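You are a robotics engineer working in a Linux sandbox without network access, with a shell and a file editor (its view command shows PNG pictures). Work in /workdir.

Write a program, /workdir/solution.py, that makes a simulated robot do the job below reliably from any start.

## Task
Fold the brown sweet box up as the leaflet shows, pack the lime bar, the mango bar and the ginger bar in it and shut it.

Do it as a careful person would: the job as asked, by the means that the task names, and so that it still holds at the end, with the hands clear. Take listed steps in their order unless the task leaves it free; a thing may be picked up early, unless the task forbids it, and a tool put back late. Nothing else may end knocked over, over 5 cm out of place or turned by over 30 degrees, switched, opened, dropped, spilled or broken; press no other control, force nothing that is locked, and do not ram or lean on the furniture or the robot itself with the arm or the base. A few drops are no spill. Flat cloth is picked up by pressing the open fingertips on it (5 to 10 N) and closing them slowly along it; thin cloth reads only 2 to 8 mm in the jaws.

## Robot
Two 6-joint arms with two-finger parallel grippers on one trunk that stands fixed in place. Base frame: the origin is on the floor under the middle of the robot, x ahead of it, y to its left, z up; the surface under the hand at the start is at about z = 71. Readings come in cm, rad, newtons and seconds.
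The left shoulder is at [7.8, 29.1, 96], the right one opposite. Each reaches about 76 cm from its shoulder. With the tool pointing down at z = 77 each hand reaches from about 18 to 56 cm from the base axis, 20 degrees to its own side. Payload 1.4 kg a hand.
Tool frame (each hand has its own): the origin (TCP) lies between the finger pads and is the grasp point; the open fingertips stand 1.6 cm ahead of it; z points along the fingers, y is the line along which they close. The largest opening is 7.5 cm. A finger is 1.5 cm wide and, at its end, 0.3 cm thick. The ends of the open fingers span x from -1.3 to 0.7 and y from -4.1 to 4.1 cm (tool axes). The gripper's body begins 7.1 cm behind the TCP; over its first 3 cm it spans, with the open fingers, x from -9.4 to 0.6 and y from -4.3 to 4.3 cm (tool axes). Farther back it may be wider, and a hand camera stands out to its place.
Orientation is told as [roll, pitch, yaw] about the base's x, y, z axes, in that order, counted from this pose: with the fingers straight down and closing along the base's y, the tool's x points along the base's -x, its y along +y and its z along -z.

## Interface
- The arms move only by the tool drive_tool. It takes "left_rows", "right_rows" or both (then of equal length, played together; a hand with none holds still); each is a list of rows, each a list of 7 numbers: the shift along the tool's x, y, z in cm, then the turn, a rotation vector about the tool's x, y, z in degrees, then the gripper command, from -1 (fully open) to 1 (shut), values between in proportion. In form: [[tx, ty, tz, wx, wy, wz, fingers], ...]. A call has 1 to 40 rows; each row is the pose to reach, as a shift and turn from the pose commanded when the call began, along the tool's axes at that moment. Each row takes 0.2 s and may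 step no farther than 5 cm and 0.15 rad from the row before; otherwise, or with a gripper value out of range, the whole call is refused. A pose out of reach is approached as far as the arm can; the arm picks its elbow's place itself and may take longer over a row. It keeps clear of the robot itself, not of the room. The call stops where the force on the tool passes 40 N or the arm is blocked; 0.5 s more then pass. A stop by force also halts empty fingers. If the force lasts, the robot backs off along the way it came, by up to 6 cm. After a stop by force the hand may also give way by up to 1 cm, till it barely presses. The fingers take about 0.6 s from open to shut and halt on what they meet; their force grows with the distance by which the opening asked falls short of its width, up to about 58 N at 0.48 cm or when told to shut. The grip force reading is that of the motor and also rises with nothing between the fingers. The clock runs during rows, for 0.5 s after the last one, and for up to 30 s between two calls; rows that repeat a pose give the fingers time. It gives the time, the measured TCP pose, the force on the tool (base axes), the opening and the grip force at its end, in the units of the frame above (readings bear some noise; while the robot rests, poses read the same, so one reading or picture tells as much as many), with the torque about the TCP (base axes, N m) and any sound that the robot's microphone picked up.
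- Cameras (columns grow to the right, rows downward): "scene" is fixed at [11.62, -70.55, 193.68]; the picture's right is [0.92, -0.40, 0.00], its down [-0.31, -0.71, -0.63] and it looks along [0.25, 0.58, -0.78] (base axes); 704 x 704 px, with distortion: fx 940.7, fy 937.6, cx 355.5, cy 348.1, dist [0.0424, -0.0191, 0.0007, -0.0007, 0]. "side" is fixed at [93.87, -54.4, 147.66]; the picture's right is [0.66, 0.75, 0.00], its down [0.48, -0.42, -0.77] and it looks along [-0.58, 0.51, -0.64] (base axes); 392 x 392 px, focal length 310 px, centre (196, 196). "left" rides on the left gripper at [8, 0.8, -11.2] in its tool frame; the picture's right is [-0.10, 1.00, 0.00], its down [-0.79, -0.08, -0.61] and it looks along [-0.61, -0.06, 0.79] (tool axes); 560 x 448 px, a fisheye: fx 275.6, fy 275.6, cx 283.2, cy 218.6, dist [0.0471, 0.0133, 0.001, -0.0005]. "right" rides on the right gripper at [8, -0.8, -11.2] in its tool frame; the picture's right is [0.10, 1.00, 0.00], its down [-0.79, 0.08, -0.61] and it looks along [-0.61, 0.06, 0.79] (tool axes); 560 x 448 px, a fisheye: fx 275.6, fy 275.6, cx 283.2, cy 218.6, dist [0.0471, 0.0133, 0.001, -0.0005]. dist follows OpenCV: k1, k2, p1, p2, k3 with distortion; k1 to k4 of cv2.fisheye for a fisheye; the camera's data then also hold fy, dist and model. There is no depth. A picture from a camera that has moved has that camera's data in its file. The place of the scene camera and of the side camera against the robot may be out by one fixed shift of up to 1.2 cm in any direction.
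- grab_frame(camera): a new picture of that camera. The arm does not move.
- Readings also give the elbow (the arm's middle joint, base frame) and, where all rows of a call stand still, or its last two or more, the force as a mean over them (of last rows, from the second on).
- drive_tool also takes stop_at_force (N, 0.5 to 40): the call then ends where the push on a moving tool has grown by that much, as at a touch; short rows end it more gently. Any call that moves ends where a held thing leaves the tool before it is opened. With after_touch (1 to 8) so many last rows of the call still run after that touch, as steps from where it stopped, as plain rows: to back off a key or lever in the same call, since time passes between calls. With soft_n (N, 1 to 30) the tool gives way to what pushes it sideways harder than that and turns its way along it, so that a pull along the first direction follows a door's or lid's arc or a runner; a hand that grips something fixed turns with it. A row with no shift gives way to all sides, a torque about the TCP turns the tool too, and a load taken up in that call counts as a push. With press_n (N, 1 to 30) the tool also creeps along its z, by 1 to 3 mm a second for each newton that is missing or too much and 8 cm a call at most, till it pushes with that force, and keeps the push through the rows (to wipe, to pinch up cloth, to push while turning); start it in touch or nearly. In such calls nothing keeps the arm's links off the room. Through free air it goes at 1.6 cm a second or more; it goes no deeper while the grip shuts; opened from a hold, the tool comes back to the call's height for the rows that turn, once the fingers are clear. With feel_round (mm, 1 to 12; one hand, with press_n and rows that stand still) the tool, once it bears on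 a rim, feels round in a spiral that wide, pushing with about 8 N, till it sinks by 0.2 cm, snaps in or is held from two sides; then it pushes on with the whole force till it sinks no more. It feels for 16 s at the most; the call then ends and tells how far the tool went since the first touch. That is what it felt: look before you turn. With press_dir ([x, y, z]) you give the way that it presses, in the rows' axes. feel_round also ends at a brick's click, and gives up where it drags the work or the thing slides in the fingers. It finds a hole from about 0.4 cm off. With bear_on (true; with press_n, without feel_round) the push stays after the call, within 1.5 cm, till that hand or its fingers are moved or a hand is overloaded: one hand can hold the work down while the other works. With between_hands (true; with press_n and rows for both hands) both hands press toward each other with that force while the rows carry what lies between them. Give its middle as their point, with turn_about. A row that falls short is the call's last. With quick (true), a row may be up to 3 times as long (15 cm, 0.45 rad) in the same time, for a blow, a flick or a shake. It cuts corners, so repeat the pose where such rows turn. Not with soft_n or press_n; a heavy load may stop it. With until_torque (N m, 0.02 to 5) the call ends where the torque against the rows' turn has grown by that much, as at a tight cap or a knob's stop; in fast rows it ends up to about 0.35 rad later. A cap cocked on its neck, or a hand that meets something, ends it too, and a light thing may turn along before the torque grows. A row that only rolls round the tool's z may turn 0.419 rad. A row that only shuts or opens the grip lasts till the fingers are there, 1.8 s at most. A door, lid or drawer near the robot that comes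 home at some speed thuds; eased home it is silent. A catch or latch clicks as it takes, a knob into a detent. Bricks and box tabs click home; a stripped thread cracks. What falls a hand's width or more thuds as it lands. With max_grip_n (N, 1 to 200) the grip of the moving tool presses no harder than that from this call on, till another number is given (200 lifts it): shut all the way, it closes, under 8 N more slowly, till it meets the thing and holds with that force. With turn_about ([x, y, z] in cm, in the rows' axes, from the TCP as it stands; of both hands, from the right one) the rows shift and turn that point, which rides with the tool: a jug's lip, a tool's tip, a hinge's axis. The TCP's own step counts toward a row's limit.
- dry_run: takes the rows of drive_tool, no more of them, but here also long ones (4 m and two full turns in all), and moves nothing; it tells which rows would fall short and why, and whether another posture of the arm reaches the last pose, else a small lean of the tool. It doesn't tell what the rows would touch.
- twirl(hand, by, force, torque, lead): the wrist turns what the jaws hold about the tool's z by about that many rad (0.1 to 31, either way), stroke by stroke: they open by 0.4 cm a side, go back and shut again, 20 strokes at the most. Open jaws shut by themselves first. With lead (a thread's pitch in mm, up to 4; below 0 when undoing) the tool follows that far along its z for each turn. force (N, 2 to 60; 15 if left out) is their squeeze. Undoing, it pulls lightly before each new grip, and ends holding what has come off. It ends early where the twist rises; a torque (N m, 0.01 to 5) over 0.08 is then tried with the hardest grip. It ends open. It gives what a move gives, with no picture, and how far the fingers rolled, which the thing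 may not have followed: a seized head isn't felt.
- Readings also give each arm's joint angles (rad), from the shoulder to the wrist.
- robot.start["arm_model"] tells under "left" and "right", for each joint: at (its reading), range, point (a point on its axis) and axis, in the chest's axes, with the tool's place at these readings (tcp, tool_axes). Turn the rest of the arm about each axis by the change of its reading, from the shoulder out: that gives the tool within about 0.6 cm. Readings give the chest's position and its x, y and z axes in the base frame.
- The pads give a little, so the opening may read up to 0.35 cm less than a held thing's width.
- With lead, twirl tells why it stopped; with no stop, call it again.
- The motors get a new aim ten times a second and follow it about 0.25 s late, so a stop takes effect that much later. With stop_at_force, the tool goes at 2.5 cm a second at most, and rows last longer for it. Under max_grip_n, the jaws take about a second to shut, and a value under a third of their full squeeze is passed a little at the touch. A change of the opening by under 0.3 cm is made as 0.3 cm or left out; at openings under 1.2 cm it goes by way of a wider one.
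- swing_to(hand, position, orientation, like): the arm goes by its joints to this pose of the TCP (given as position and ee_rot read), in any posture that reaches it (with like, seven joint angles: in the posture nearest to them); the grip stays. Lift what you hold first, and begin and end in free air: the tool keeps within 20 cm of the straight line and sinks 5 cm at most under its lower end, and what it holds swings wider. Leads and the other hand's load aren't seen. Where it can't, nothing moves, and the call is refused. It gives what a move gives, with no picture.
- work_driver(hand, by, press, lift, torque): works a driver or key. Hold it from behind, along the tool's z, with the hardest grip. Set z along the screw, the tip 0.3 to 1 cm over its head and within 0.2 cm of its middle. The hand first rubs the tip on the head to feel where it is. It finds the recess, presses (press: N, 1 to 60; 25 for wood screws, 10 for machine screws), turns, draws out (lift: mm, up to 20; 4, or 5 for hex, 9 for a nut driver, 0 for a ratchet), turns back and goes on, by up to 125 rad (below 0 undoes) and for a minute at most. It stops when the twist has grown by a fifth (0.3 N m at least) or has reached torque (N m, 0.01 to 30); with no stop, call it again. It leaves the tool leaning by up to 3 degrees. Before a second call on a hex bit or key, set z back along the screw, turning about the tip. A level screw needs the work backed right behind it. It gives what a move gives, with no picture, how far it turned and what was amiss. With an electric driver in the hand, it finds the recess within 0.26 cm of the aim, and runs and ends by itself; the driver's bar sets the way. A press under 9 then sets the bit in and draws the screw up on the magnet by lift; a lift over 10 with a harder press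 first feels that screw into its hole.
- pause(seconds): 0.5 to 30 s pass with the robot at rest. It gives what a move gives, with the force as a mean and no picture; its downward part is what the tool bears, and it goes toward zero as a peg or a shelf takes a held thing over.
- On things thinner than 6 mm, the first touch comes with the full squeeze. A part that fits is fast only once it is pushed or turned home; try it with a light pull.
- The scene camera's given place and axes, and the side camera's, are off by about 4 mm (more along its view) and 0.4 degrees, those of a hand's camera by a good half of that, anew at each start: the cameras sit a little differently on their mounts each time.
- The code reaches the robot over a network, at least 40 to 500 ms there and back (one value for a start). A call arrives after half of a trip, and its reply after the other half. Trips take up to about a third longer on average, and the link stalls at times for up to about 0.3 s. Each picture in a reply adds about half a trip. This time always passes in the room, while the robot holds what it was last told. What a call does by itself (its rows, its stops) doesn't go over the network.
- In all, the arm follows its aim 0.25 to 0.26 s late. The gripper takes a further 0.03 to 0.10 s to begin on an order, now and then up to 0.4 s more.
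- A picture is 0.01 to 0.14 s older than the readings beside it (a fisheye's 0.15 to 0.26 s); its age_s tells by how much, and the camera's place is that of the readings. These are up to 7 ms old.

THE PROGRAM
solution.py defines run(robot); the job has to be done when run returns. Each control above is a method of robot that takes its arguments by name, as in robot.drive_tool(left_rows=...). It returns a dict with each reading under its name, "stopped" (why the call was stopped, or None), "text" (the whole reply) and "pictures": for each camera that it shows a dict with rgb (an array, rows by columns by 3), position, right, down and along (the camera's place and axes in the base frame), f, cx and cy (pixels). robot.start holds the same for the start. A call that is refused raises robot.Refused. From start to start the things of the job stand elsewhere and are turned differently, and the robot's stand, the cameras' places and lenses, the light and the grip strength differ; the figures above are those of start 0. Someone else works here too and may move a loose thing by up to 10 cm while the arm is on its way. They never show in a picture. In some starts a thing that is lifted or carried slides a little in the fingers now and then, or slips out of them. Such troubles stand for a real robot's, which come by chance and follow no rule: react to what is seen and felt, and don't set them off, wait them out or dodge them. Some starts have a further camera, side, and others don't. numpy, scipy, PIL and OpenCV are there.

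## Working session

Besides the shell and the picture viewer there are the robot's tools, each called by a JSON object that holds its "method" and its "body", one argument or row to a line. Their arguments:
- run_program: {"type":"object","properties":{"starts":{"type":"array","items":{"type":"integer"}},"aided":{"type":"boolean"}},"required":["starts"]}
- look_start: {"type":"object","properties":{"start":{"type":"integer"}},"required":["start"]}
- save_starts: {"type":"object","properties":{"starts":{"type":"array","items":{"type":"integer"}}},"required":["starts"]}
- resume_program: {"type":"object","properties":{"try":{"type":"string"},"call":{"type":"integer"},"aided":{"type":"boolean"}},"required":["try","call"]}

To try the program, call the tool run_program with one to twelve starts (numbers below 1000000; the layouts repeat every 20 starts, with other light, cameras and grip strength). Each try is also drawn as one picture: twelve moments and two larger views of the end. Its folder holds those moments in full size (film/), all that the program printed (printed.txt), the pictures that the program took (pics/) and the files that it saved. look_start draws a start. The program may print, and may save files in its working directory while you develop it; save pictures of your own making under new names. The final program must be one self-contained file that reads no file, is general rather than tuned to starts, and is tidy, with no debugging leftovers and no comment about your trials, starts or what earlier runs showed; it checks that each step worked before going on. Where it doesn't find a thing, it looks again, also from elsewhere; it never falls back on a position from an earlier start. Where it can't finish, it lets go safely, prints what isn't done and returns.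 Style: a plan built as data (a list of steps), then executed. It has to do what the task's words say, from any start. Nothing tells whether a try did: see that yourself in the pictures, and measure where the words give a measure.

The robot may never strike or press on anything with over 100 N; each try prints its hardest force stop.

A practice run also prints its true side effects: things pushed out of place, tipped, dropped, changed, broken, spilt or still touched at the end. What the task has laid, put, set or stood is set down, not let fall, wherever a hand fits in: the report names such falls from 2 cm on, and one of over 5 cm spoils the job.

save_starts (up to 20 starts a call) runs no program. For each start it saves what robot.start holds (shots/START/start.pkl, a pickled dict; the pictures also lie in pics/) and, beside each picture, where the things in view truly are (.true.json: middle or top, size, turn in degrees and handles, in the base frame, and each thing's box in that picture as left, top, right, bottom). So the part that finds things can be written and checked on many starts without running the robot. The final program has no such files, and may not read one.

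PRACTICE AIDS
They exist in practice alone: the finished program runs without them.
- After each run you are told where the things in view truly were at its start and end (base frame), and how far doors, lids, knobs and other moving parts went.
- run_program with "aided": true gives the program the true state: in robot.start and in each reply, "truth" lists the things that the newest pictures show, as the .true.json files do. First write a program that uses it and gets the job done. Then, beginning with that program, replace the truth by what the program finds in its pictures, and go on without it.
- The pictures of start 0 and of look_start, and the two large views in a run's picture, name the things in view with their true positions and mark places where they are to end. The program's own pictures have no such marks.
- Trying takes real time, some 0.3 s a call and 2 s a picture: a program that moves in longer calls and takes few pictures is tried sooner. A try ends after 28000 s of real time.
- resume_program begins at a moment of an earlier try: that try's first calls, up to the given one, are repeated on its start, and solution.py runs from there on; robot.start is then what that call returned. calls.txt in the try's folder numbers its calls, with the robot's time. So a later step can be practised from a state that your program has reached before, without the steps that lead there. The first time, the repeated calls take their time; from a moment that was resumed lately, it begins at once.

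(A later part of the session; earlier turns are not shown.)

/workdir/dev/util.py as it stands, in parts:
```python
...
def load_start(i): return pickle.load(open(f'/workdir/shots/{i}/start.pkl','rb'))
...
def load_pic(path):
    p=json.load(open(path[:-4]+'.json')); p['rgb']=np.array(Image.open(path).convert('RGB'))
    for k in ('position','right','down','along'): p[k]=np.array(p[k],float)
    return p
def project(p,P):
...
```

View /workdir/v/leaflet.png

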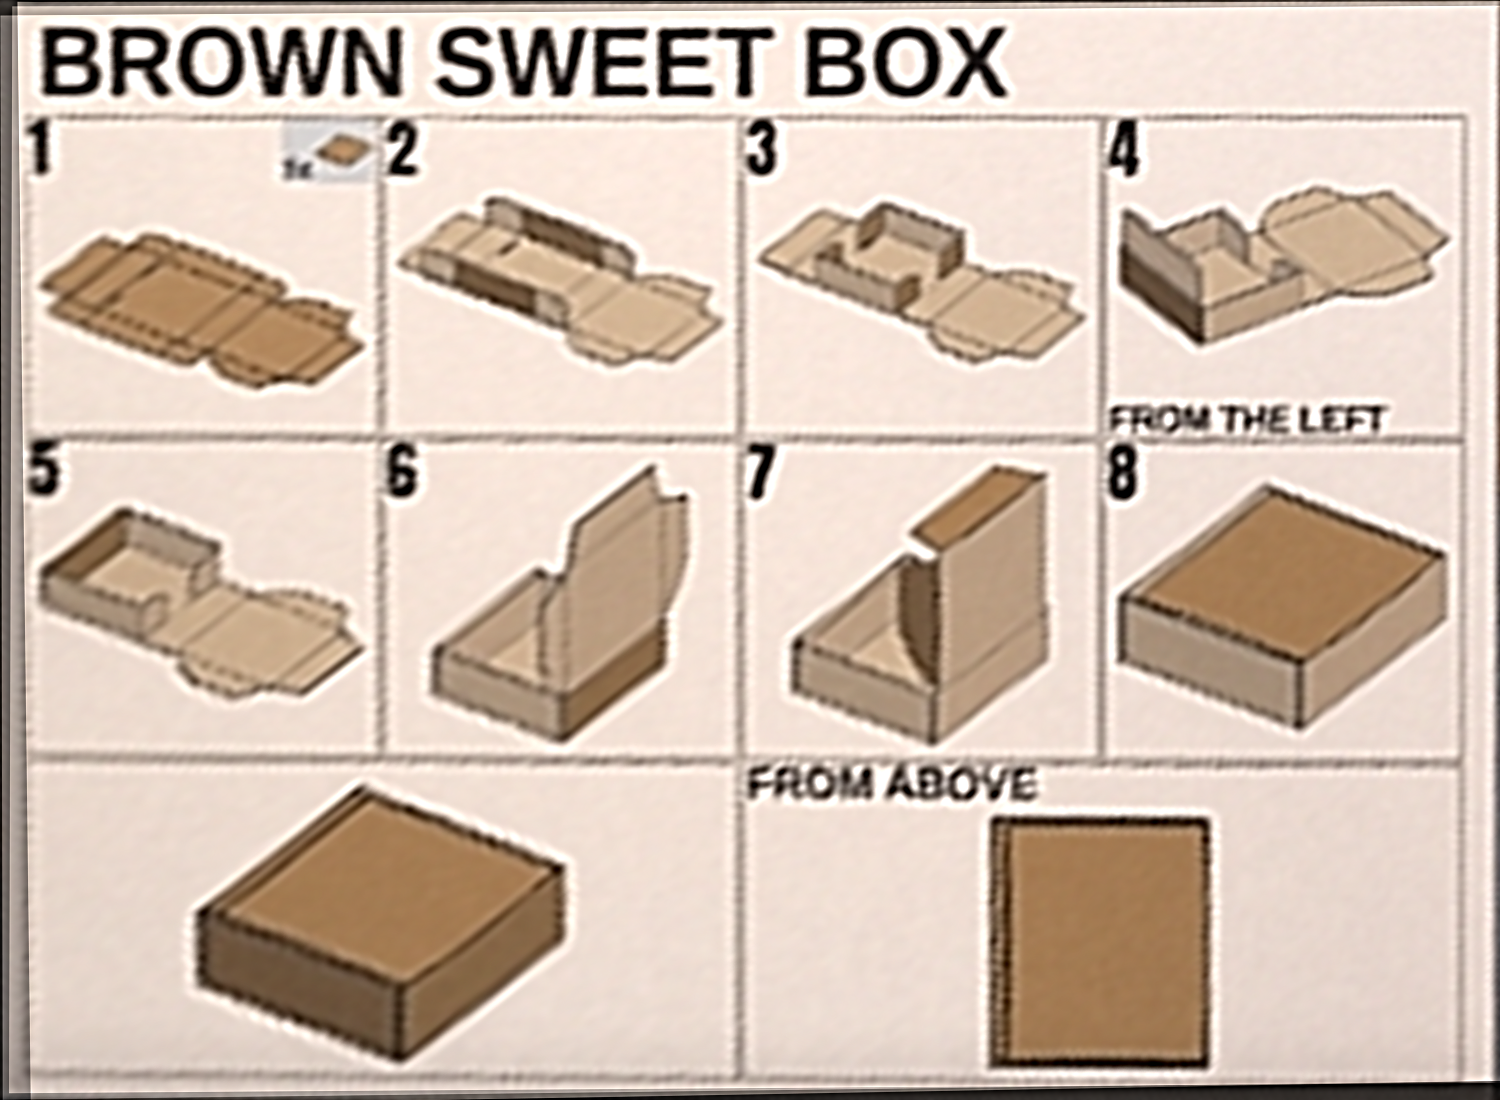

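View /workdir/v/blank.png

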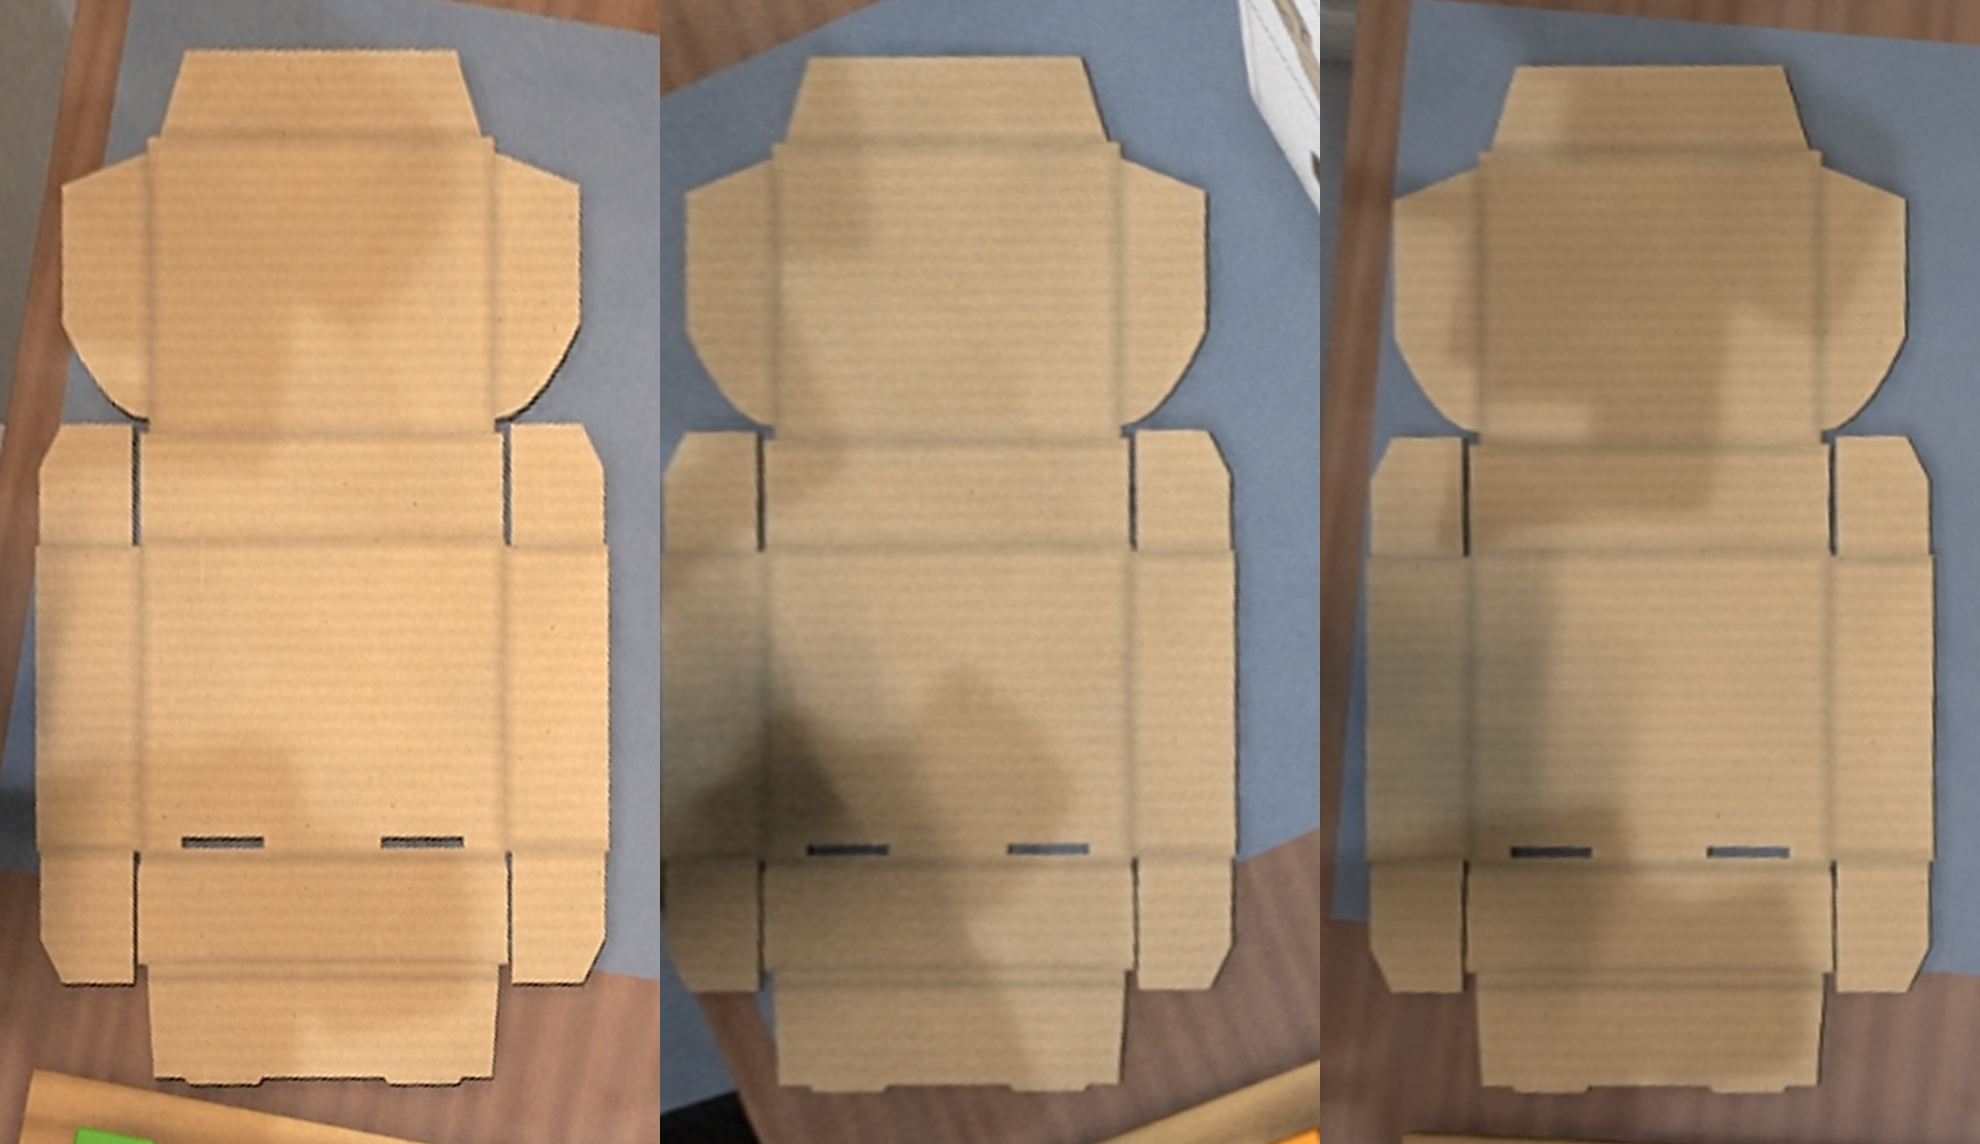

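```bash
cd /workdir; cat > dev/kin.py <<'EOF'
import numpy as np
from scipy.spatial.transform import Rotation as Rot
DOWN=np.diag([-1.,1.,-1.])
def rotv(v): return Rot.from_rotvec(v).as_matrix()
def rpy2R(rpy): return Rot.from_euler('xyz',rpy).as_matrix()@DOWN
def R2rpy(R): return Rot.from_matrix(R@DOWN).as_euler('xyz')
def axis_rot(a,t):
    K=np.array([[0,-a[2],a[1]],[a[2],0,-a[0]],[-a[1],a[0],0]])
    return np.eye(3)+np.sin(t)*K+(1-np.cos(t))*K@K
class Arm:
    def __init__(s,start,hand):
        m=start['arm_model'][hand]; k=[0,1,3,4,5,6]
        C=np.array(start['chest axes']).T; c=np.array(start['chest position'])
        s.at=np.array(m['at'])[k]; s.rng=np.array(m['range'])[k]
        s.pt=np.array(m['point'])[k]@C.T+c; s.ax=np.array(m['axis'])[k]@C.T
        s.ax/=np.linalg.norm(s.ax,axis=1)[:,None]
        s.p0=C@np.array(m['tcp'])+c
        R=C@np.array(m['tool_axes']).T; u,_,v=np.linalg.svd(R); s.R0=u@v
    def chain(s,q):
        R=np.eye(3);t=np.zeros(3);P=[];A=[]
        for i in range(6):
            P.append(R@s.pt[i]+t);A.append(R@s.ax[i])
            Q=axis_rot(s.ax[i],q[i]-s.at[i]); t=t+R@(s.pt[i]-Q@s.pt[i]); R=R@Q
        return R@s.p0+t,R@s.R0,np.array(P),np.array(A)
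    def ik(s,p,R,q0=None,it=60):
        q=(s.at if q0 is None else q0).copy()
        for _ in range(it):
            pp,RR,P,A=s.chain(q)
            e=np.r_[p-pp,20*Rot.from_matrix(R@RR.T).as_rotvec()]
            if np.abs(e).max()<0.005: break
            J=np.vstack([np.cross(A,pp-P).T,20*A.T])
            d=np.linalg.solve(J.T@J+1.0*np.eye(6),J.T@e); d*=min(1,0.4/np.abs(d).max())
            q=np.clip(q+d,s.rng[:,0],s.rng[:,1])
        return q,np.linalg.norm(e)
EOF
python3 - <<'EOF'
import sys; sys.path.insert(0,'dev')
from util import *; from kin import *
np.set_printoptions(precision=2,suppress=True)
s=load_start(0)
for h in ('left','right'):
    a=Arm(s,h)
    q=np.array([0,0,np.pi/2,0,np.pi/2,0.]); p,R,P,A=a.chain(q); print(h,p,'\n',R,'\n',P,'\n',A)
    print(a.chain(a.at)[1], rpy2R(s[h+'_ee_rot']))
EOF
cat > solution.py <<'EOF'
import time
import numpy as np
def run(robot):
    print([a for a in dir(robot) if not a.startswith('_')])
    print(robot.start.get('truth'))
    t=time.time()
    r=robot.drive_tool(left_rows=[[0,0,-1,0,0,0,-1],[0,0,-2,0,0,0,-1]])
    print(time.time()-t, r.keys(), r['pictures'].keys()); print(r['text']); print(r.get('truth'))
    t=time.time()
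    r=robot.grab_frame(camera='scene')
    print(time.time()-t, r.keys(), r['pictures'].keys()); print(r['text'])
    t=time.time()
    r=robot.pause(seconds=0.5)
    print(time.time()-t, r.keys(), r['pictures'].keys()); print(r['text']); print(r.get('truth'))
    r=robot.dry_run(left_rows=[[-30,0,20,0,0,0,-1]])
    print(r)
    r=robot.swing_to(hand='left',position=[40,15,95],orientation=[0,-1.0,0])
    print(r['text'])
    r=robot.grab_frame(camera='scene')
EOF
```

```text
left [ 56.54  30.02 123.99] 
 [[-0.  0.  1.]
 [-0.  1. -0.]
 [-1. -0. -0.]] 
 [[  6.02  30.03  91.9 ]
 [  8.02  30.02  95.99]
 [  8.02  30.02 122.39]
 [ 32.51  30.02 128.39]
 [ 39.91  30.02 132.34]
 [ 43.44  30.02 128.39]] 
 [[ 0.  0. -1.]
 [ 0.  1.  0.]
 [ 0.  1. -0.]
 [ 0.  1. -0.]
 [ 0. -0.  1.]
 [-1.  0.  0.]]
[[-1.  0.  0.]
 [ 0.  1.  0.]
 [-0.  0. -1.]] [[-1.  0.  0.]
 [ 0.  1.  0.]
 [-0.  0. -1.]]
right [ 56.53 -29.98 124.  ] 
 [[ 0.  0.  1.]
 [ 0.  1. -0.]
 [-1.  0.  0.]] 
 [[  6.   -29.97  91.9 ]
 [  8.   -29.97  95.99]
 [  8.01 -29.97 122.39]
 [ 32.5  -29.98 128.39]
 [ 39.9  -29.98 132.34]
 [ 43.43 -29.98 128.39]] 
 [[ 0.  0.  1.]
 [ 0.  1.  0.]
 [ 0.  1. -0.]
 [ 0.  1. -0.]
 [ 0. -0. -1.]
 [ 1. -0.  0.]]
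[[-1.    0.01 -0.  ]
 [ 0.01  1.   -0.01]
 [ 0.   -0.01 -1.  ]] [[-1.    0.01 -0.  ]
 [ 0.01  1.   -0.01]
 [ 0.   -0.01 -1.  ]]
```

{"method": "run_program", "body": {
  "starts": [4],
  "aided": true
}}

```text
start 4: the program ran to its end; ended at 5 s after 6 calls; force stops 0; side effects: none; picture: runs/002_start4/film.png
truly, at the start (base frame, cm): brown sweet box middle [49.6, 17.6, 73.1], turned 24.0 degrees; lime bar middle [43.4, -11.4, 74.7], turned -87.0 degrees; brown sweet box inside top [49.6, 17.7, 73.3], turned 24.0 degrees; mango bar middle [51.4, -11.0, 74.7], turned -87.0 degrees; ginger bar middle [59.4, -10.5, 74.7], turned -87.0 degrees; brown sweet box left side middle [40.0, 13.4, 73.1], turned to -0.0 degrees (shut 90.0, open 0.0); brown sweet box left back ear middle [36.2, 22.1, 73.1], turned to 0.0 degrees (shut 90.0, open 0.0); sweets board middle [51.4, -11.0, 73.4], turned -87.0 degrees; brown sweet box left front ear middle [43.9, 4.4, 73.1], turned to -0.0 degrees (shut 90.0, open 0.0); brown sweet box left lid wing middle [33.4, 31.0, 73.1], turned to 0.0 degrees (shut 90.0, open 0.0); brown sweet box back wall middle [45.8, 26.3, 73.1], turned to -0.0 degrees (shut 90.0, open 0.0); brown sweet box front wall middle [53.5, 8.8, 73.1], turned to -0.0 degrees (shut 90.0, open 0.0); brown sweet box wall top middle [54.5, 6.4, 73.1], turned to -0.0 degrees (shut 90.0, open 0.0); brown sweet box lid middle [42.2, 34.6, 73.1], turned to 0.0 degrees (shut 90.0, open 0.0); wooden tray middle [28.0, -41.5, 74.1], turned 0.0 degrees; brown sweet box inner wall middle [55.6, 3.9, 73.1], turned to 0.0 degrees (shut 90.0, open 0.0)
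truly, at the end (base frame, cm): brown sweet box middle [49.6, 17.6, 73.1], turned 24.0 degrees; lime bar middle [43.4, -11.4, 74.7], turned -87.0 degrees; brown sweet box inside top [49.6, 17.7, 73.3], turned 24.0 degrees; mango bar middle [51.4, -11.0, 74.7], turned -87.0 degrees; ginger bar middle [59.4, -10.5, 74.7], turned -87.0 degrees; brown sweet box left side middle [40.0, 13.4, 73.1], turned to -0.0 degrees (shut 90.0, open 0.0); brown sweet box left back ear middle [36.2, 22.1, 73.1], turned to 0.0 degrees (shut 90.0, open 0.0); brown sweet box left front ear middle [43.9, 4.4, 73.1], turned to -0.0 degrees (shut 90.0, open 0.0); brown sweet box back wall middle [45.8, 26.3, 73.1], turned to -0.0 degrees (shut 90.0, open 0.0); brown sweet box front wall middle [53.5, 8.8, 73.1], turned to -0.0 degrees (shut 90.0, open 0.0); sweets board middle [51.4, -11.0, 73.4], turned -87.0 degrees; brown sweet box wall top middle [54.5, 6.4, 73.1], turned to -0.0 degrees (shut 90.0, open 0.0); brown sweet box left lid wing middle [33.4, 31.0, 73.1], turned to 0.0 degrees (shut 90.0, open 0.0); brown sweet box inner wall middle [55.6, 3.9, 73.1], turned to 0.0 degrees (shut 90.0, open 0.0); brown sweet box lid middle [42.2, 34.6, 73.1], turned to 0.0 degrees (shut 90.0, open 0.0); brown sweet box right side middle [59.3, 21.8, 73.1], turned to -0.0 degrees (shut 90.0, open 0.0)
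truly, parts that move: brown sweet box left side turns from 90 (shut) to 0 (open) degrees: -0 at the start, -0 to -0 on the way, -0 at the end; brown sweet box left back ear turns from 90 (shut) to 0 (open) degrees: 0 at the start, 0 to 0 on the way, 0 at the end; brown sweet box left front ear turns from 90 (shut) to 0 (open) degrees: -0 at the start, -0 to -0 on the way, -0 at the end; brown sweet box left lid wing turns from 90 (shut) to 0 (open) degrees: 0 at the start, 0 to 0 on the way, 0 at the end; brown sweet box back wall turns from 90 (shut) to 0 (open) degrees: -0 at the start, -0 to -0 on the way, -0 at the end; brown sweet box front wall turns from 90 (shut) to 0 (open) degrees: -0 at the start, -0 to -0 on the way, -0 at the end; brown sweet box wall top turns from 90 (shut) to 0 (open) degrees: -0 at the start, -0 to -0 on the way, -0 at the end; brown sweet box lid turns from 90 (shut) to 0 (open) degrees: 0 at the start, 0 to 0 on the way, 0 at the end
en': [90.0, 0.0]}, {'name': 'brown sweet box left back ear', 'centre': [36.2, 22.1, 73.1], 'handles': [[36.3, 24.3, 73.1]], 'moves': 'turns', 'axis': [0.92, 0.4, 0.0], 'pivot': [37.2, 19.6, 73.1], 'now': 0.0, 'shut_open': [90.0, 0.0]}, {'name': 'brown sweet box left front ear', 'centre': [43.9, 4.4, 73.1], 'handles': [[45.7, 2.7, 73.1]], 'moves': 'turns', 'axis': [-0.92, -0.4, 0.0], 'pivot': [42.7, 7.1, 73.1], 'now': -0.0, 'shut_open': [90.0, 0.0]}, {'name': 'brown sweet box left lid wing', 'centre': [33.4, 31.0, 73.1], 'handles': [[31.8, 31.5, 73.1]], 'moves': 'turns', 'axis': [-0.4, 0.92, 0.0], 'pivot': [35.2, 31.5, 73.1], 'now': 0.0, 'shut_open': [90.0, 0.0]}, {'name': 'brown sweet box back wall', 'centre': [45.8, 26.3, 73.1], 'moves': 'turns', 'axis': [0.92, 0.4, 0.0], 'pivot': [46.8, 24.1, 73.1], 'now':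 -0.0, 'shut_open': [90.0, 0.0]}, {'name': 'brown sweet box front wall', 'centre': [53.5, 8.8, 73.1], 'moves': 'turns', 'axis': [-0.92, -0.4, 0.0], 'pivot': [52.5, 11.0, 73.1], 'now': -0.0, 'shut_open': [90.0, 0.0]}, {'name': 'wooden tray', 'centre': [28.0, -41.5, 74.1], 'size': [40.0, 28.0, 6.2], 'yaw': 0.0, 'tilt': 0, 'foot_top_z': [71.0, 77.2], 'handles': [[8.5, -41.5, 76.6], [47.4, -41.5, 76.6]]}, {'name': 'brown sweet box wall top', 'centre': [54.5, 6.4, 73.1], 'moves': 'turns', 'axis': [-0.92, -0.4, 0.0], 'pivot': [54.4, 6.7, 73.1], 'now': -0.0, 'shut_open': [90.0, 0.0]}, {'name': 'brown sweet box inner wall', 'centre': [55.6, 3.9, 73.1], 'handles': [[56.2, 2.6, 73.1]], 'moves': 'turns', 'axis': [-0.92, -0.4, 0.0], 'pivot': [54.7, 6.1, 73.1], 'now': 0.0, 'shut_open': [90.0, 0.0]}, {'name': 'brown sweet box lid', 'centre': [42.2, 34.6, 73.1], 'moves': 'turns', 'axis': [0.92, 0.4, 0.0], 'pivot': [44.9, 28.4, 73.1], 'now': 0.0, 'shut_open': [90.0, 0.0]}], 'pictures': {}}
time_s: 4.8
left_position: [40.14, 14.97, 95.04]
left_ee_rot: [-0.009, -0.998, 0.01]
left_wrist_force: [2.8, -2.3, 0.9]
left_torque: [0.07, 0.07, 0.0]
left_finger_gap: 7.49
left_gripper_force: 0.1
left_joint angles: [0.586, -0.152, 0.0, 2.363, 0.017, 2.054, 0.351]
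left_elbow: [4.29, 31.1, 122.1]
right_position: [36.05, -16.01, 94.21]
right_ee_rot: [0.005, 0.003, 0.0]
right_wrist_force: [-0.6, -0.4, 0.2]
right_torque: [0.01, 0.0, 0.04]
right_finger_gap: 7.49
right_gripper_force: 0.1
right_joint angles: [0.384, 0.391, 0.0, 1.506, 1.246, 1.566, 0.384]
right_elbow: [17.19, -25.51, 120.42]
chest position: [0.01, -0.01, 96.0]
chest axes: [[1.0, 0.0, 0.0], [0.0, 1.0, 0.0], [0.0, 0.0, 1.0]]
```

```bash
cd /workdir; ls -R runs/002_start4 | head -50; cat runs/002_start4/calls.txt; cut -c1-420 runs/002_start4/printed.txt | grep -v '^right_\|^chest' | head -70
```

```text
runs/002_start4:
calls.txt
film
film.png
pics
printed.txt
solution.py

runs/002_start4/film:
00_0s.png
01_0s.png
02_1s.png
03_1s.png
04_1s.png
05_1s.png
06_5s.png
07_5s.png
08_5s.png
09_5s.png
10_5s.png
11_5s.png

runs/002_start4/pics:
000_left.json
000_left.png
000_right.json
000_right.png
000_scene.json
000_scene.png
000_side.json
000_side.png
002_scene.json
002_scene.png
006_scene.json
006_scene.png
1 1.1 s drive_tool
2 1.4 s grab_frame
3 2.9 s pause
4 3.2 s dry_run
5 4.8 s swing_to
6 5.0 s grab_frame
['Refused', 'start']
[{'name': 'brown sweet box', 'centre': [49.6, 17.6, 73.1], 'size': [16.3, 14.3, 0.3], 'yaw': 24.0, 'tilt': 0, 'foot_top_z': [73.0, 73.3]}, {'name': 'lime bar', 'centre': [43.4, -11.4, 74.7], 'size': [9.6, 3.6, 1.7], 'yaw': -87.0, 'tilt': 0, 'foot_top_z': [73.9, 75.6]}, {'name': 'brown sweet box inside', 'top': [49.6, 17.7, 73.3], 'size': [13.6, 10.6], 'yaw': 24.0}, {'name': 'mango bar', 'centre': [51.4, -11.0, 74.7],
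0.7206714153289795 dict_keys(['stopped', 'text', 'time_s', 'left_position', 'left_ee_rot', 'left_wrist_force', 'left_torque', 'left_finger_gap', 'left_gripper_force', 'left_joint angles', 'left_elbow', 'right_position', 'right_ee_rot', 'right_wrist_force', 'right_torque', 'right_finger_gap', 'right_gripper_force', 'right_joint angles', 'right_elbow', "left joints allow a turn about the tool's z of", 'chest position',
time_s: 1.1
left_position: [30.96, 12.38, 98.33]
left_ee_rot: [0.003, 0.001, -0.004]
left_wrist_force: [-1.2, 1.4, -0.6]
left_torque: [0.0, -0.03, -0.01]
left_finger_gap: 7.49
left_gripper_force: 0.1
left_joint angles: [0.543, 0.272, 0.0, 1.501, 1.37, 1.574, 0.539]
left_elbow: [13.8, 25.3, 121.42]
left joints allow a turn about the tool's z of: [2.793, -1.571]
[{'name': 'brown sweet box', 'centre': [49.6, 17.6, 73.1], 'size': [16.3, 14.3, 0.3], 'yaw': 24.0, 'tilt': 0, 'foot_top_z': [73.0, 73.3]}, {'name': 'lime bar', 'centre': [43.4, -11.4, 74.7], 'size': [9.6, 3.6, 1.7], 'yaw': -87.0, 'tilt': 0, 'foot_top_z': [73.9, 75.6]}, {'name': 'brown sweet box inside', 'top': [49.6, 17.7, 73.3], 'size': [13.6, 10.6], 'yaw': 24.0}, {'name': 'mango bar', 'centre': [51.4, -11.0, 74.7],
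1.073085069656372 dict_keys(['stopped', 'text', 'taken', 'truth', 'pictures']) dict_keys(['scene'])
taken
0.9478671550750732 dict_keys(['stopped', 'text', 'time_s', 'left_position', 'left_ee_rot', 'left_wrist_force', 'left_mean force', 'left_torque', 'left_finger_gap', 'left_gripper_force', 'left_joint angles', 'left_elbow', 'right_position', 'right_ee_rot', 'right_wrist_force', 'right_mean force', 'right_torque', 'right_finger_gap', 'right_gripper_force', 'right_joint angles', 'right_elbow', 'chest position', 'chest axe
time_s: 2.9
left_position: [30.99, 12.38, 98.33]
left_ee_rot: [0.003, 0.0, -0.004]
left_wrist_force: [0.1, 0.4, -0.6]
left_mean force: [-0.69, 0.12, -0.48]
left_torque: [-0.06, -0.02, 0.01]
left_finger_gap: 7.49
left_gripper_force: 0.0
left_joint angles: [0.543, 0.272, 0.0, 1.501, 1.37, 1.574, 0.538]
left_elbow: [13.8, 25.3, 121.42]
[{'name': 'brown sweet box', 'centre': [49.6, 17.6, 73.1], 'size': [16.3, 14.3, 0.3], 'yaw': 24.0, 'tilt': 0, 'foot_top_z': [73.0, 73.3]}, {'name': 'lime bar', 'centre': [43.4, -11.4, 74.7], 'size': [9.6, 3.6, 1.7], 'yaw': -87.0, 'tilt': 0, 'foot_top_z': [73.9, 75.6]}, {'name': 'brown sweet box inside', 'top': [49.6, 17.7, 73.3], 'size': [13.6, 10.6], 'yaw': 24.0}, {'name': 'mango bar', 'centre': [51.4, -11.0, 74.7],
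{'stopped': None, 'text': 'left hand would fall short: row 1 (row 1: joint 4 at its end (1 is at the shoulder); short by 12.4 cm and 0.0 rad; no clear posture reaches the last pose from here; it does with the tool turned by [0.0, -0.524, 0.0] rad about the base axes)', 'left hand would fall short': 'row 1 (row 1: joint 4 at its end (1 is at the shoulder); short by 12.4 cm and 0.0 rad; no clear posture reaches the las
time_s: 4.8
left_position: [40.14, 14.97, 95.04]
left_ee_rot: [-0.009, -0.998, 0.01]
left_wrist_force: [2.8, -2.3, 0.9]
left_torque: [0.07, 0.07, 0.0]
left_finger_gap: 7.49
left_gripper_force: 0.1
left_joint angles: [0.586, -0.152, 0.0, 2.363, 0.017, 2.054, 0.351]
left_elbow: [4.29, 31.1, 122.1]
```

View /workdir/runs/002_start4/film.png

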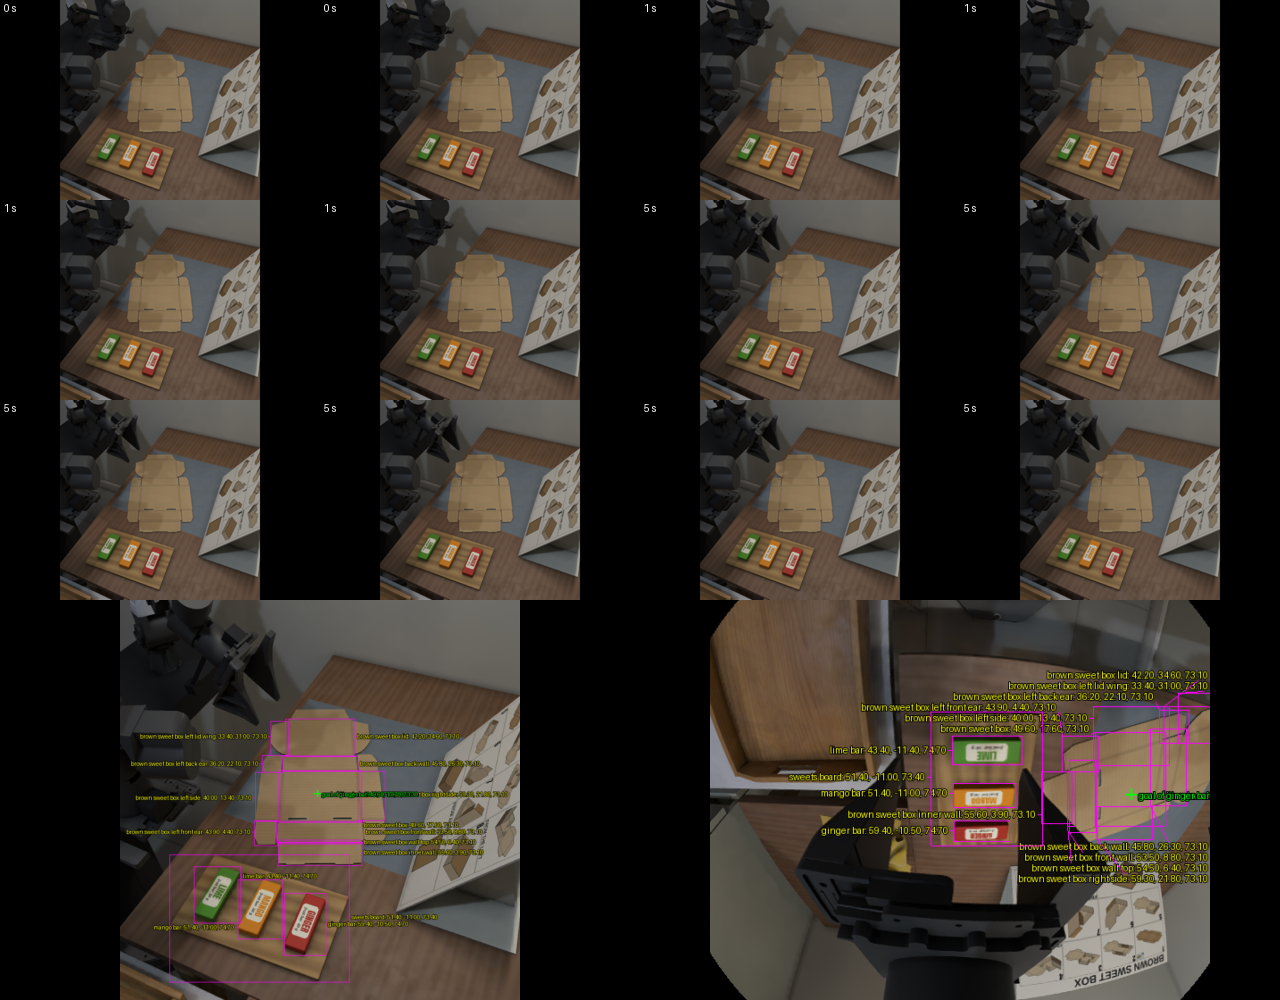

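```bash
cd /workdir
cat > dev/xlib.py <<'EOF'
import numpy as np, json
from scipy.spatial.transform import Rotation as Rot
np.set_printoptions(precision=2,suppress=True,linewidth=160)
DOWN=np.diag([-1.,1.,-1.])
def rotv(v): return Rot.from_rotvec(v).as_matrix()
def logR(R): return Rot.from_matrix(R).as_rotvec()
def rpy2R(rpy): return Rot.from_euler('xyz',rpy).as_matrix()@DOWN
def R2rpy(R): return Rot.from_matrix(R@DOWN).as_euler('xyz')
def Rz(d): return rotv([0,0,np.radians(d)])
def Rx(d): return rotv([np.radians(d),0,0])
def Ry(d): return rotv([0,np.radians(d),0])
def unit(v): v=np.array(v,float); return v/np.linalg.norm(v)
def frame(z,y):
    z=unit(z); y=np.array(y,float); y=unit(y-z*(y@z)); return np.column_stack([np.cross(y,z),y,z])
class X:
    def __init__(s,robot):
        s.r=robot; s.st=dict(robot.start); s.cmd={}; s.g={}
        if 'left_position' not in s.st or 'right_position' not in s.st: s.st.update(robot.pause(seconds=0.5))
        for h in ('left','right'):
            s.cmd[h]=s.pose(h); s.g[h]=float(np.clip(1-2*s.st[h+'_finger_gap']/7.49,-1,1))
    def pose(s,h): return np.array(s.st[h+'_position'],float),rpy2R(s.st[h+'_ee_rot'])
    def F(s,h): return np.array(s.st[h+'_wrist_force'])
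    def upd(s,r): s.st.update(r); return r
    def dense(s,h,way,v,w):
        p,R=s.cmd[h]; g=s.g[h]; out=[]
        for wp in way:
            p1=p if wp[0] is None else np.array(wp[0],float); R1=R if wp[1] is None else wp[1]; g1=wp[2] if len(wp)>2 else g
            rv=logR(R1@R.T); n=int(max(1,np.ceil(np.linalg.norm(p1-p)/v-1e-6),np.ceil(np.linalg.norm(rv)/w-1e-6)))
            for k in range(1,n+1): out.append((p+(p1-p)*k/n,rotv(rv*k/n)@R,g+(g1-g)*k/n))
            p,R,g=p1,R1,g1
        return out
    def go(s,v=3.0,w=0.13,tag='',**kw):
        D={h:s.dense(h,kw.pop(h),v,w) for h in ('left','right') if h in kw}
        n=max(len(d) for d in D.values())
        for d in D.values(): d+= [d[-1]]*(n-len(d))
        for i in range(0,n,40):
            a={}
            for h,d in D.items():
                p0,R0=s.cmd[h]
                a[h+'_rows']=[[*map(float,R0.T@(p-p0)),*map(float,np.degrees(logR(R0.T@R))),float(g)] for p,R,g in d[i:i+40]]
            r=s.upd(s.r.drive_tool(**a,**kw))
            for h,d in D.items():
                p,R,g=d[i:i+40][-1]; s.g[h]=g
                s.cmd[h]=s.pose(h) if r['stopped'] or 'press_n' in kw else (p,R)
            if r['stopped']: break
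        for h in D:
            p,R=s.pose(h); t=D[h][-1]
            print(f"{tag} {h[0]} p{p} e{p-t[0]} er{np.degrees(logR(R@t[1].T)).round(1)} F{s.F(h)} gap{s.st[h+'_finger_gap']}",r['stopped'] or '',*[f'{k}={r[k]}' for k in r if 'sound' in k or 'heard' in k])
        return r
    def swing(s,h,p,R,**k):
        r=s.upd(s.r.swing_to(hand=h,position=list(map(float,p)),orientation=list(map(float,R2rpy(R))),**k)); s.cmd[h]=(np.array(p,float),R); return r
    def pic(s,*cams):
        out=[]
        for c in cams:
            r=s.r.grab_frame(camera=c); out.append(r['pictures'][c]); s.st['truth']=r.get('truth')
        return out
    def T(s): return {t['name'].replace('brown sweet box','').strip():t for t in s.st.get('truth') or []}
    def ang(s,tag=''):
        T=s.T(); b=T.get('',{})
        print('   ',tag,'box',b.get('centre'),b.get('yaw'),b.get('tilt'),{''.join(w[0] for w in n.split()):t['now'] for n,t in T.items() if abs(t.get('now',0))>0.5})
EOF
cat > dev/mk.sh <<'EOF'
#!/bin/bash
# usage: mk.sh files... -> solution.py
cat "$@" > /workdir/solution.py
EOF
chmod +x dev/mk.sh
cat > dev/e1.py <<'EOF'
def run(robot):
    x=X(robot)
    cam=robot.start['pictures']['scene']; c=np.array(cam['position'])
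    p=np.array([52.,2,100])
    d=unit(c-p)
    x.go(right=[([25,-30,100],DOWN)])
    x.go(left=[(p,frame([0.6,-0.3,-0.75],[0,1,0]))])
    # closing axis along the view
    z=unit(np.cross(d,[0,0,1]));  z=z if z[0]>0 else -z
    for R in (frame(z,-d),):
        x.go(left=[([56,16,104],R)]); x.pic('scene','side','left')
        x.go(left=[(None,R@Rz(-90))]); x.pic('scene','left')
        x.go(left=[(None,None,1)]*5); x.pic('scene','left')
        x.go(left=[(None,R)]); x.pic('scene')
        x.go(left=[(None,R@Rz(90))]); x.pic('scene')
EOF
dev/mk.sh dev/xlib.py dev/e1.py
```

```text
(no output)
```

{"method": "run_program", "body": {
  "starts": [14]
}}

```text
start 14: the program ran to its end; ended at 26 s after 16 calls; force stops 0; side effects: none; picture: runs/003_start14/film.png
truly, at the start (base frame, cm): brown sweet box middle [47.3, 15.4, 73.1], turned 10.0 degrees; lime bar middle [42.4, -11.0, 74.7], turned -91.0 degrees; brown sweet box inside top [47.3, 15.5, 73.3], turned 10.0 degrees; mango bar middle [50.4, -11.2, 74.7], turned -91.0 degrees; ginger bar middle [58.4, -11.3, 74.7], turned -91.0 degrees; sweets board middle [50.4, -11.2, 73.4], turned -91.0 degrees; brown sweet box left side middle [36.9, 13.6, 73.1], turned to -0.0 degrees (shut 90.0, open 0.0); brown sweet box left front ear middle [38.6, 4.0, 73.1], turned to -0.0 degrees (shut 90.0, open 0.0); brown sweet box left back ear middle [35.4, 22.9, 73.1], turned to 0.0 degrees (shut 90.0, open 0.0); brown sweet box inner wall middle [49.8, 0.7, 73.1], turned to 0.0 degrees (shut 90.0, open 0.0); brown sweet box wall top middle [49.4, 3.3, 73.1], turned to -0.0 degrees (shut 90.0, open 0.0); brown sweet box front wall middle [48.9, 6.0, 73.1], turned to -0.0 degrees (shut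 90.0, open 0.0); brown sweet box back wall middle [45.7, 24.7, 73.1], turned to -0.0 degrees (shut 90.0, open 0.0); brown sweet box left lid wing middle [34.8, 32.3, 73.1], turned to 0.0 degrees (shut 90.0, open 0.0); wooden tray middle [28.0, -41.5, 74.1], turned 0.0 degrees; brown sweet box lid middle [44.2, 33.6, 73.1], turned to 0.0 degrees (shut 90.0, open 0.0)
truly, at the end (base frame, cm): brown sweet box middle [47.3, 15.4, 73.1], turned 10.0 degrees; lime bar middle [42.4, -11.0, 74.7], turned -91.0 degrees; brown sweet box inside top [47.3, 15.5, 73.3], turned 10.0 degrees; mango bar middle [50.4, -11.2, 74.7], turned -91.0 degrees; ginger bar middle [58.4, -11.3, 74.7], turned -91.0 degrees; wooden tray middle [28.0, -41.5, 74.1], turned 0.0 degrees; brown sweet box right side middle [57.7, 17.1, 73.1], turned to -0.0 degrees (shut 90.0, open 0.0); brown sweet box right front ear middle [59.3, 7.5, 73.1], turned to -0.0 degrees (shut 90.0, open 0.0); brown sweet box right back ear middle [56.1, 26.5, 73.1], turned to 0.0 degrees (shut 90.0, open 0.0); brown sweet box front wall middle [48.9, 6.0, 73.1], turned to -0.0 degrees (shut 90.0, open 0.0); brown sweet box back wall middle [45.7, 24.7, 73.1], turned to -0.0 degrees (shut 90.0, open 0.0); brown sweet box wall top middle [49.4, 3.3, 73.1], turned to -0.0 degrees (shut 90.0, open 0.0); box leaflet middle [82.6, 16.5, 86.3], turned -81.0 degrees; brown sweet box inner wall middle [49.8, 0.7, 73.1], turned to 0.0 degrees (shut 90.0, open 0.0); brown sweet box left side middle [36.9, 13.6, 73.1], turned to -0.0 degrees (shut 90.0, open 0.0); brown sweet box right lid wing middle [53.5, 35.5, 73.1], turned to 0.0 degrees (shut 90.0, open 0.0)
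truly, parts that move: brown sweet box left side turns from 90 (shut) to 0 (open) degrees: -0 at the start, -0 to -0 on the way, -0 at the end; brown sweet box left front ear turns from 90 (shut) to 0 (open) degrees: -0 at the start, -0 to -0 on the way, -0 at the end; brown sweet box left back ear turns from 90 (shut) to 0 (open) degrees: 0 at the start, 0 to 0 on the way, 0 at the end; brown sweet box inner wall turns from 90 (shut) to 0 (open) degrees: 0 at the start, 0 to 0 on the way, 0 at the end; brown sweet box wall top turns from 90 (shut) to 0 (open) degrees: -0 at the start, -0 to -0 on the way, -0 at the end; brown sweet box front wall turns from 90 (shut) to 0 (open) degrees: -0 at the start, -0 to -0 on the way, -0 at the end; brown sweet box back wall turns from 90 (shut) to 0 (open) degrees: -0 at the start, -0 to -0 on the way, -0 at the end; brown sweet box left lid wing turns from 90 (shut) to 0 (open) degrees: 0 at the start, 0 to 0 on the way, 0 at the end
 r p[ 25.17 -30.06  99.89] e[ 0.17 -0.06 -0.11] er[-0.2 -0.2 -0.1] F[1.9 0.4 1. ] gap7.5 
 l p[ 51.74   1.93 100.13] e[-0.26 -0.07  0.13] er[ 0.   0.2 -0.1] F[-6.7  2.8 -3.2] gap7.5 
 l p[ 55.96  16.03 103.95] e[-0.04  0.03 -0.05] er[-0.1  0.3 -0.2] F[-0.8  1.3  0.2] gap7.5 
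 l p[ 55.95  15.99 103.91] e[-0.05 -0.01 -0.09] er[15.8 10.1  0.8] F[-0.5  0.4  1.1] gap7.5 
 l p[ 55.95  15.98 103.93] e[-0.05 -0.02 -0.07] er[15.6  9.7  0.6] F[-0.9  0.3 -0.3] gap0.0 
 l p[ 55.96  16.18 103.95] e[-0.04  0.18 -0.05] er[15.5  9.8  0.8] F[-1.7  2.1  1. ] gap0.0 
 l p[ 55.94  16.13 104.1 ] e[-0.06  0.13  0.1 ] er[15.5  9.3  0.7] F[-3.4  2.4  0.7] gap0.0
```

```bash
cd /workdir; ls runs/003_start14/pics; python3 - <<'EOF'
import sys; sys.path.insert(0,'dev')
from util import *
fs=sorted(glob.glob('runs/003_start14/pics/*scene.png'))[1:]
out=[]
for f in fs:
    p=load_pic(f); u=project(p,[52,14,104]).astype(int); print(u)
    im=np.pad(p['rgb'],((200,200),(200,200),(0,0)))[u[1]+200-160:u[1]+200+160,u[0]+200-160:u[0]+200+160]
    out.append(cv2.resize((255*(im/255.)**0.55).astype(np.uint8),None,fx=1.6,fy=1.6,interpolation=cv2.INTER_CUBIC))
p=load_pic(sorted(glob.glob('runs/003_start14/pics/*left.png'))[-1]); out.append(cv2.resize((255*(p['rgb'][:,56:504]/255.)**0.55).astype(np.uint8),(512,512)))
Image.fromarray(np.vstack([np.hstack(out[:3]),np.hstack(out[3:6])])).save('v/a.png')
EOF
```

```text
000_left.json
000_left.png
000_right.json
000_right.png
000_scene.json
000_scene.png
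000_side.json
000_side.png
005_scene.json
005_scene.png
006_side.json
006_side.png
007_left.json
007_left.png
009_scene.json
009_scene.png
010_left.json
010_left.png
012_scene.json
012_scene.png
013_left.json
013_left.png
015_scene.json
015_scene.png
017_scene.json
017_scene.png
[369 167]
[369 167]
[369 167]
[369 167]
[369 167]
```

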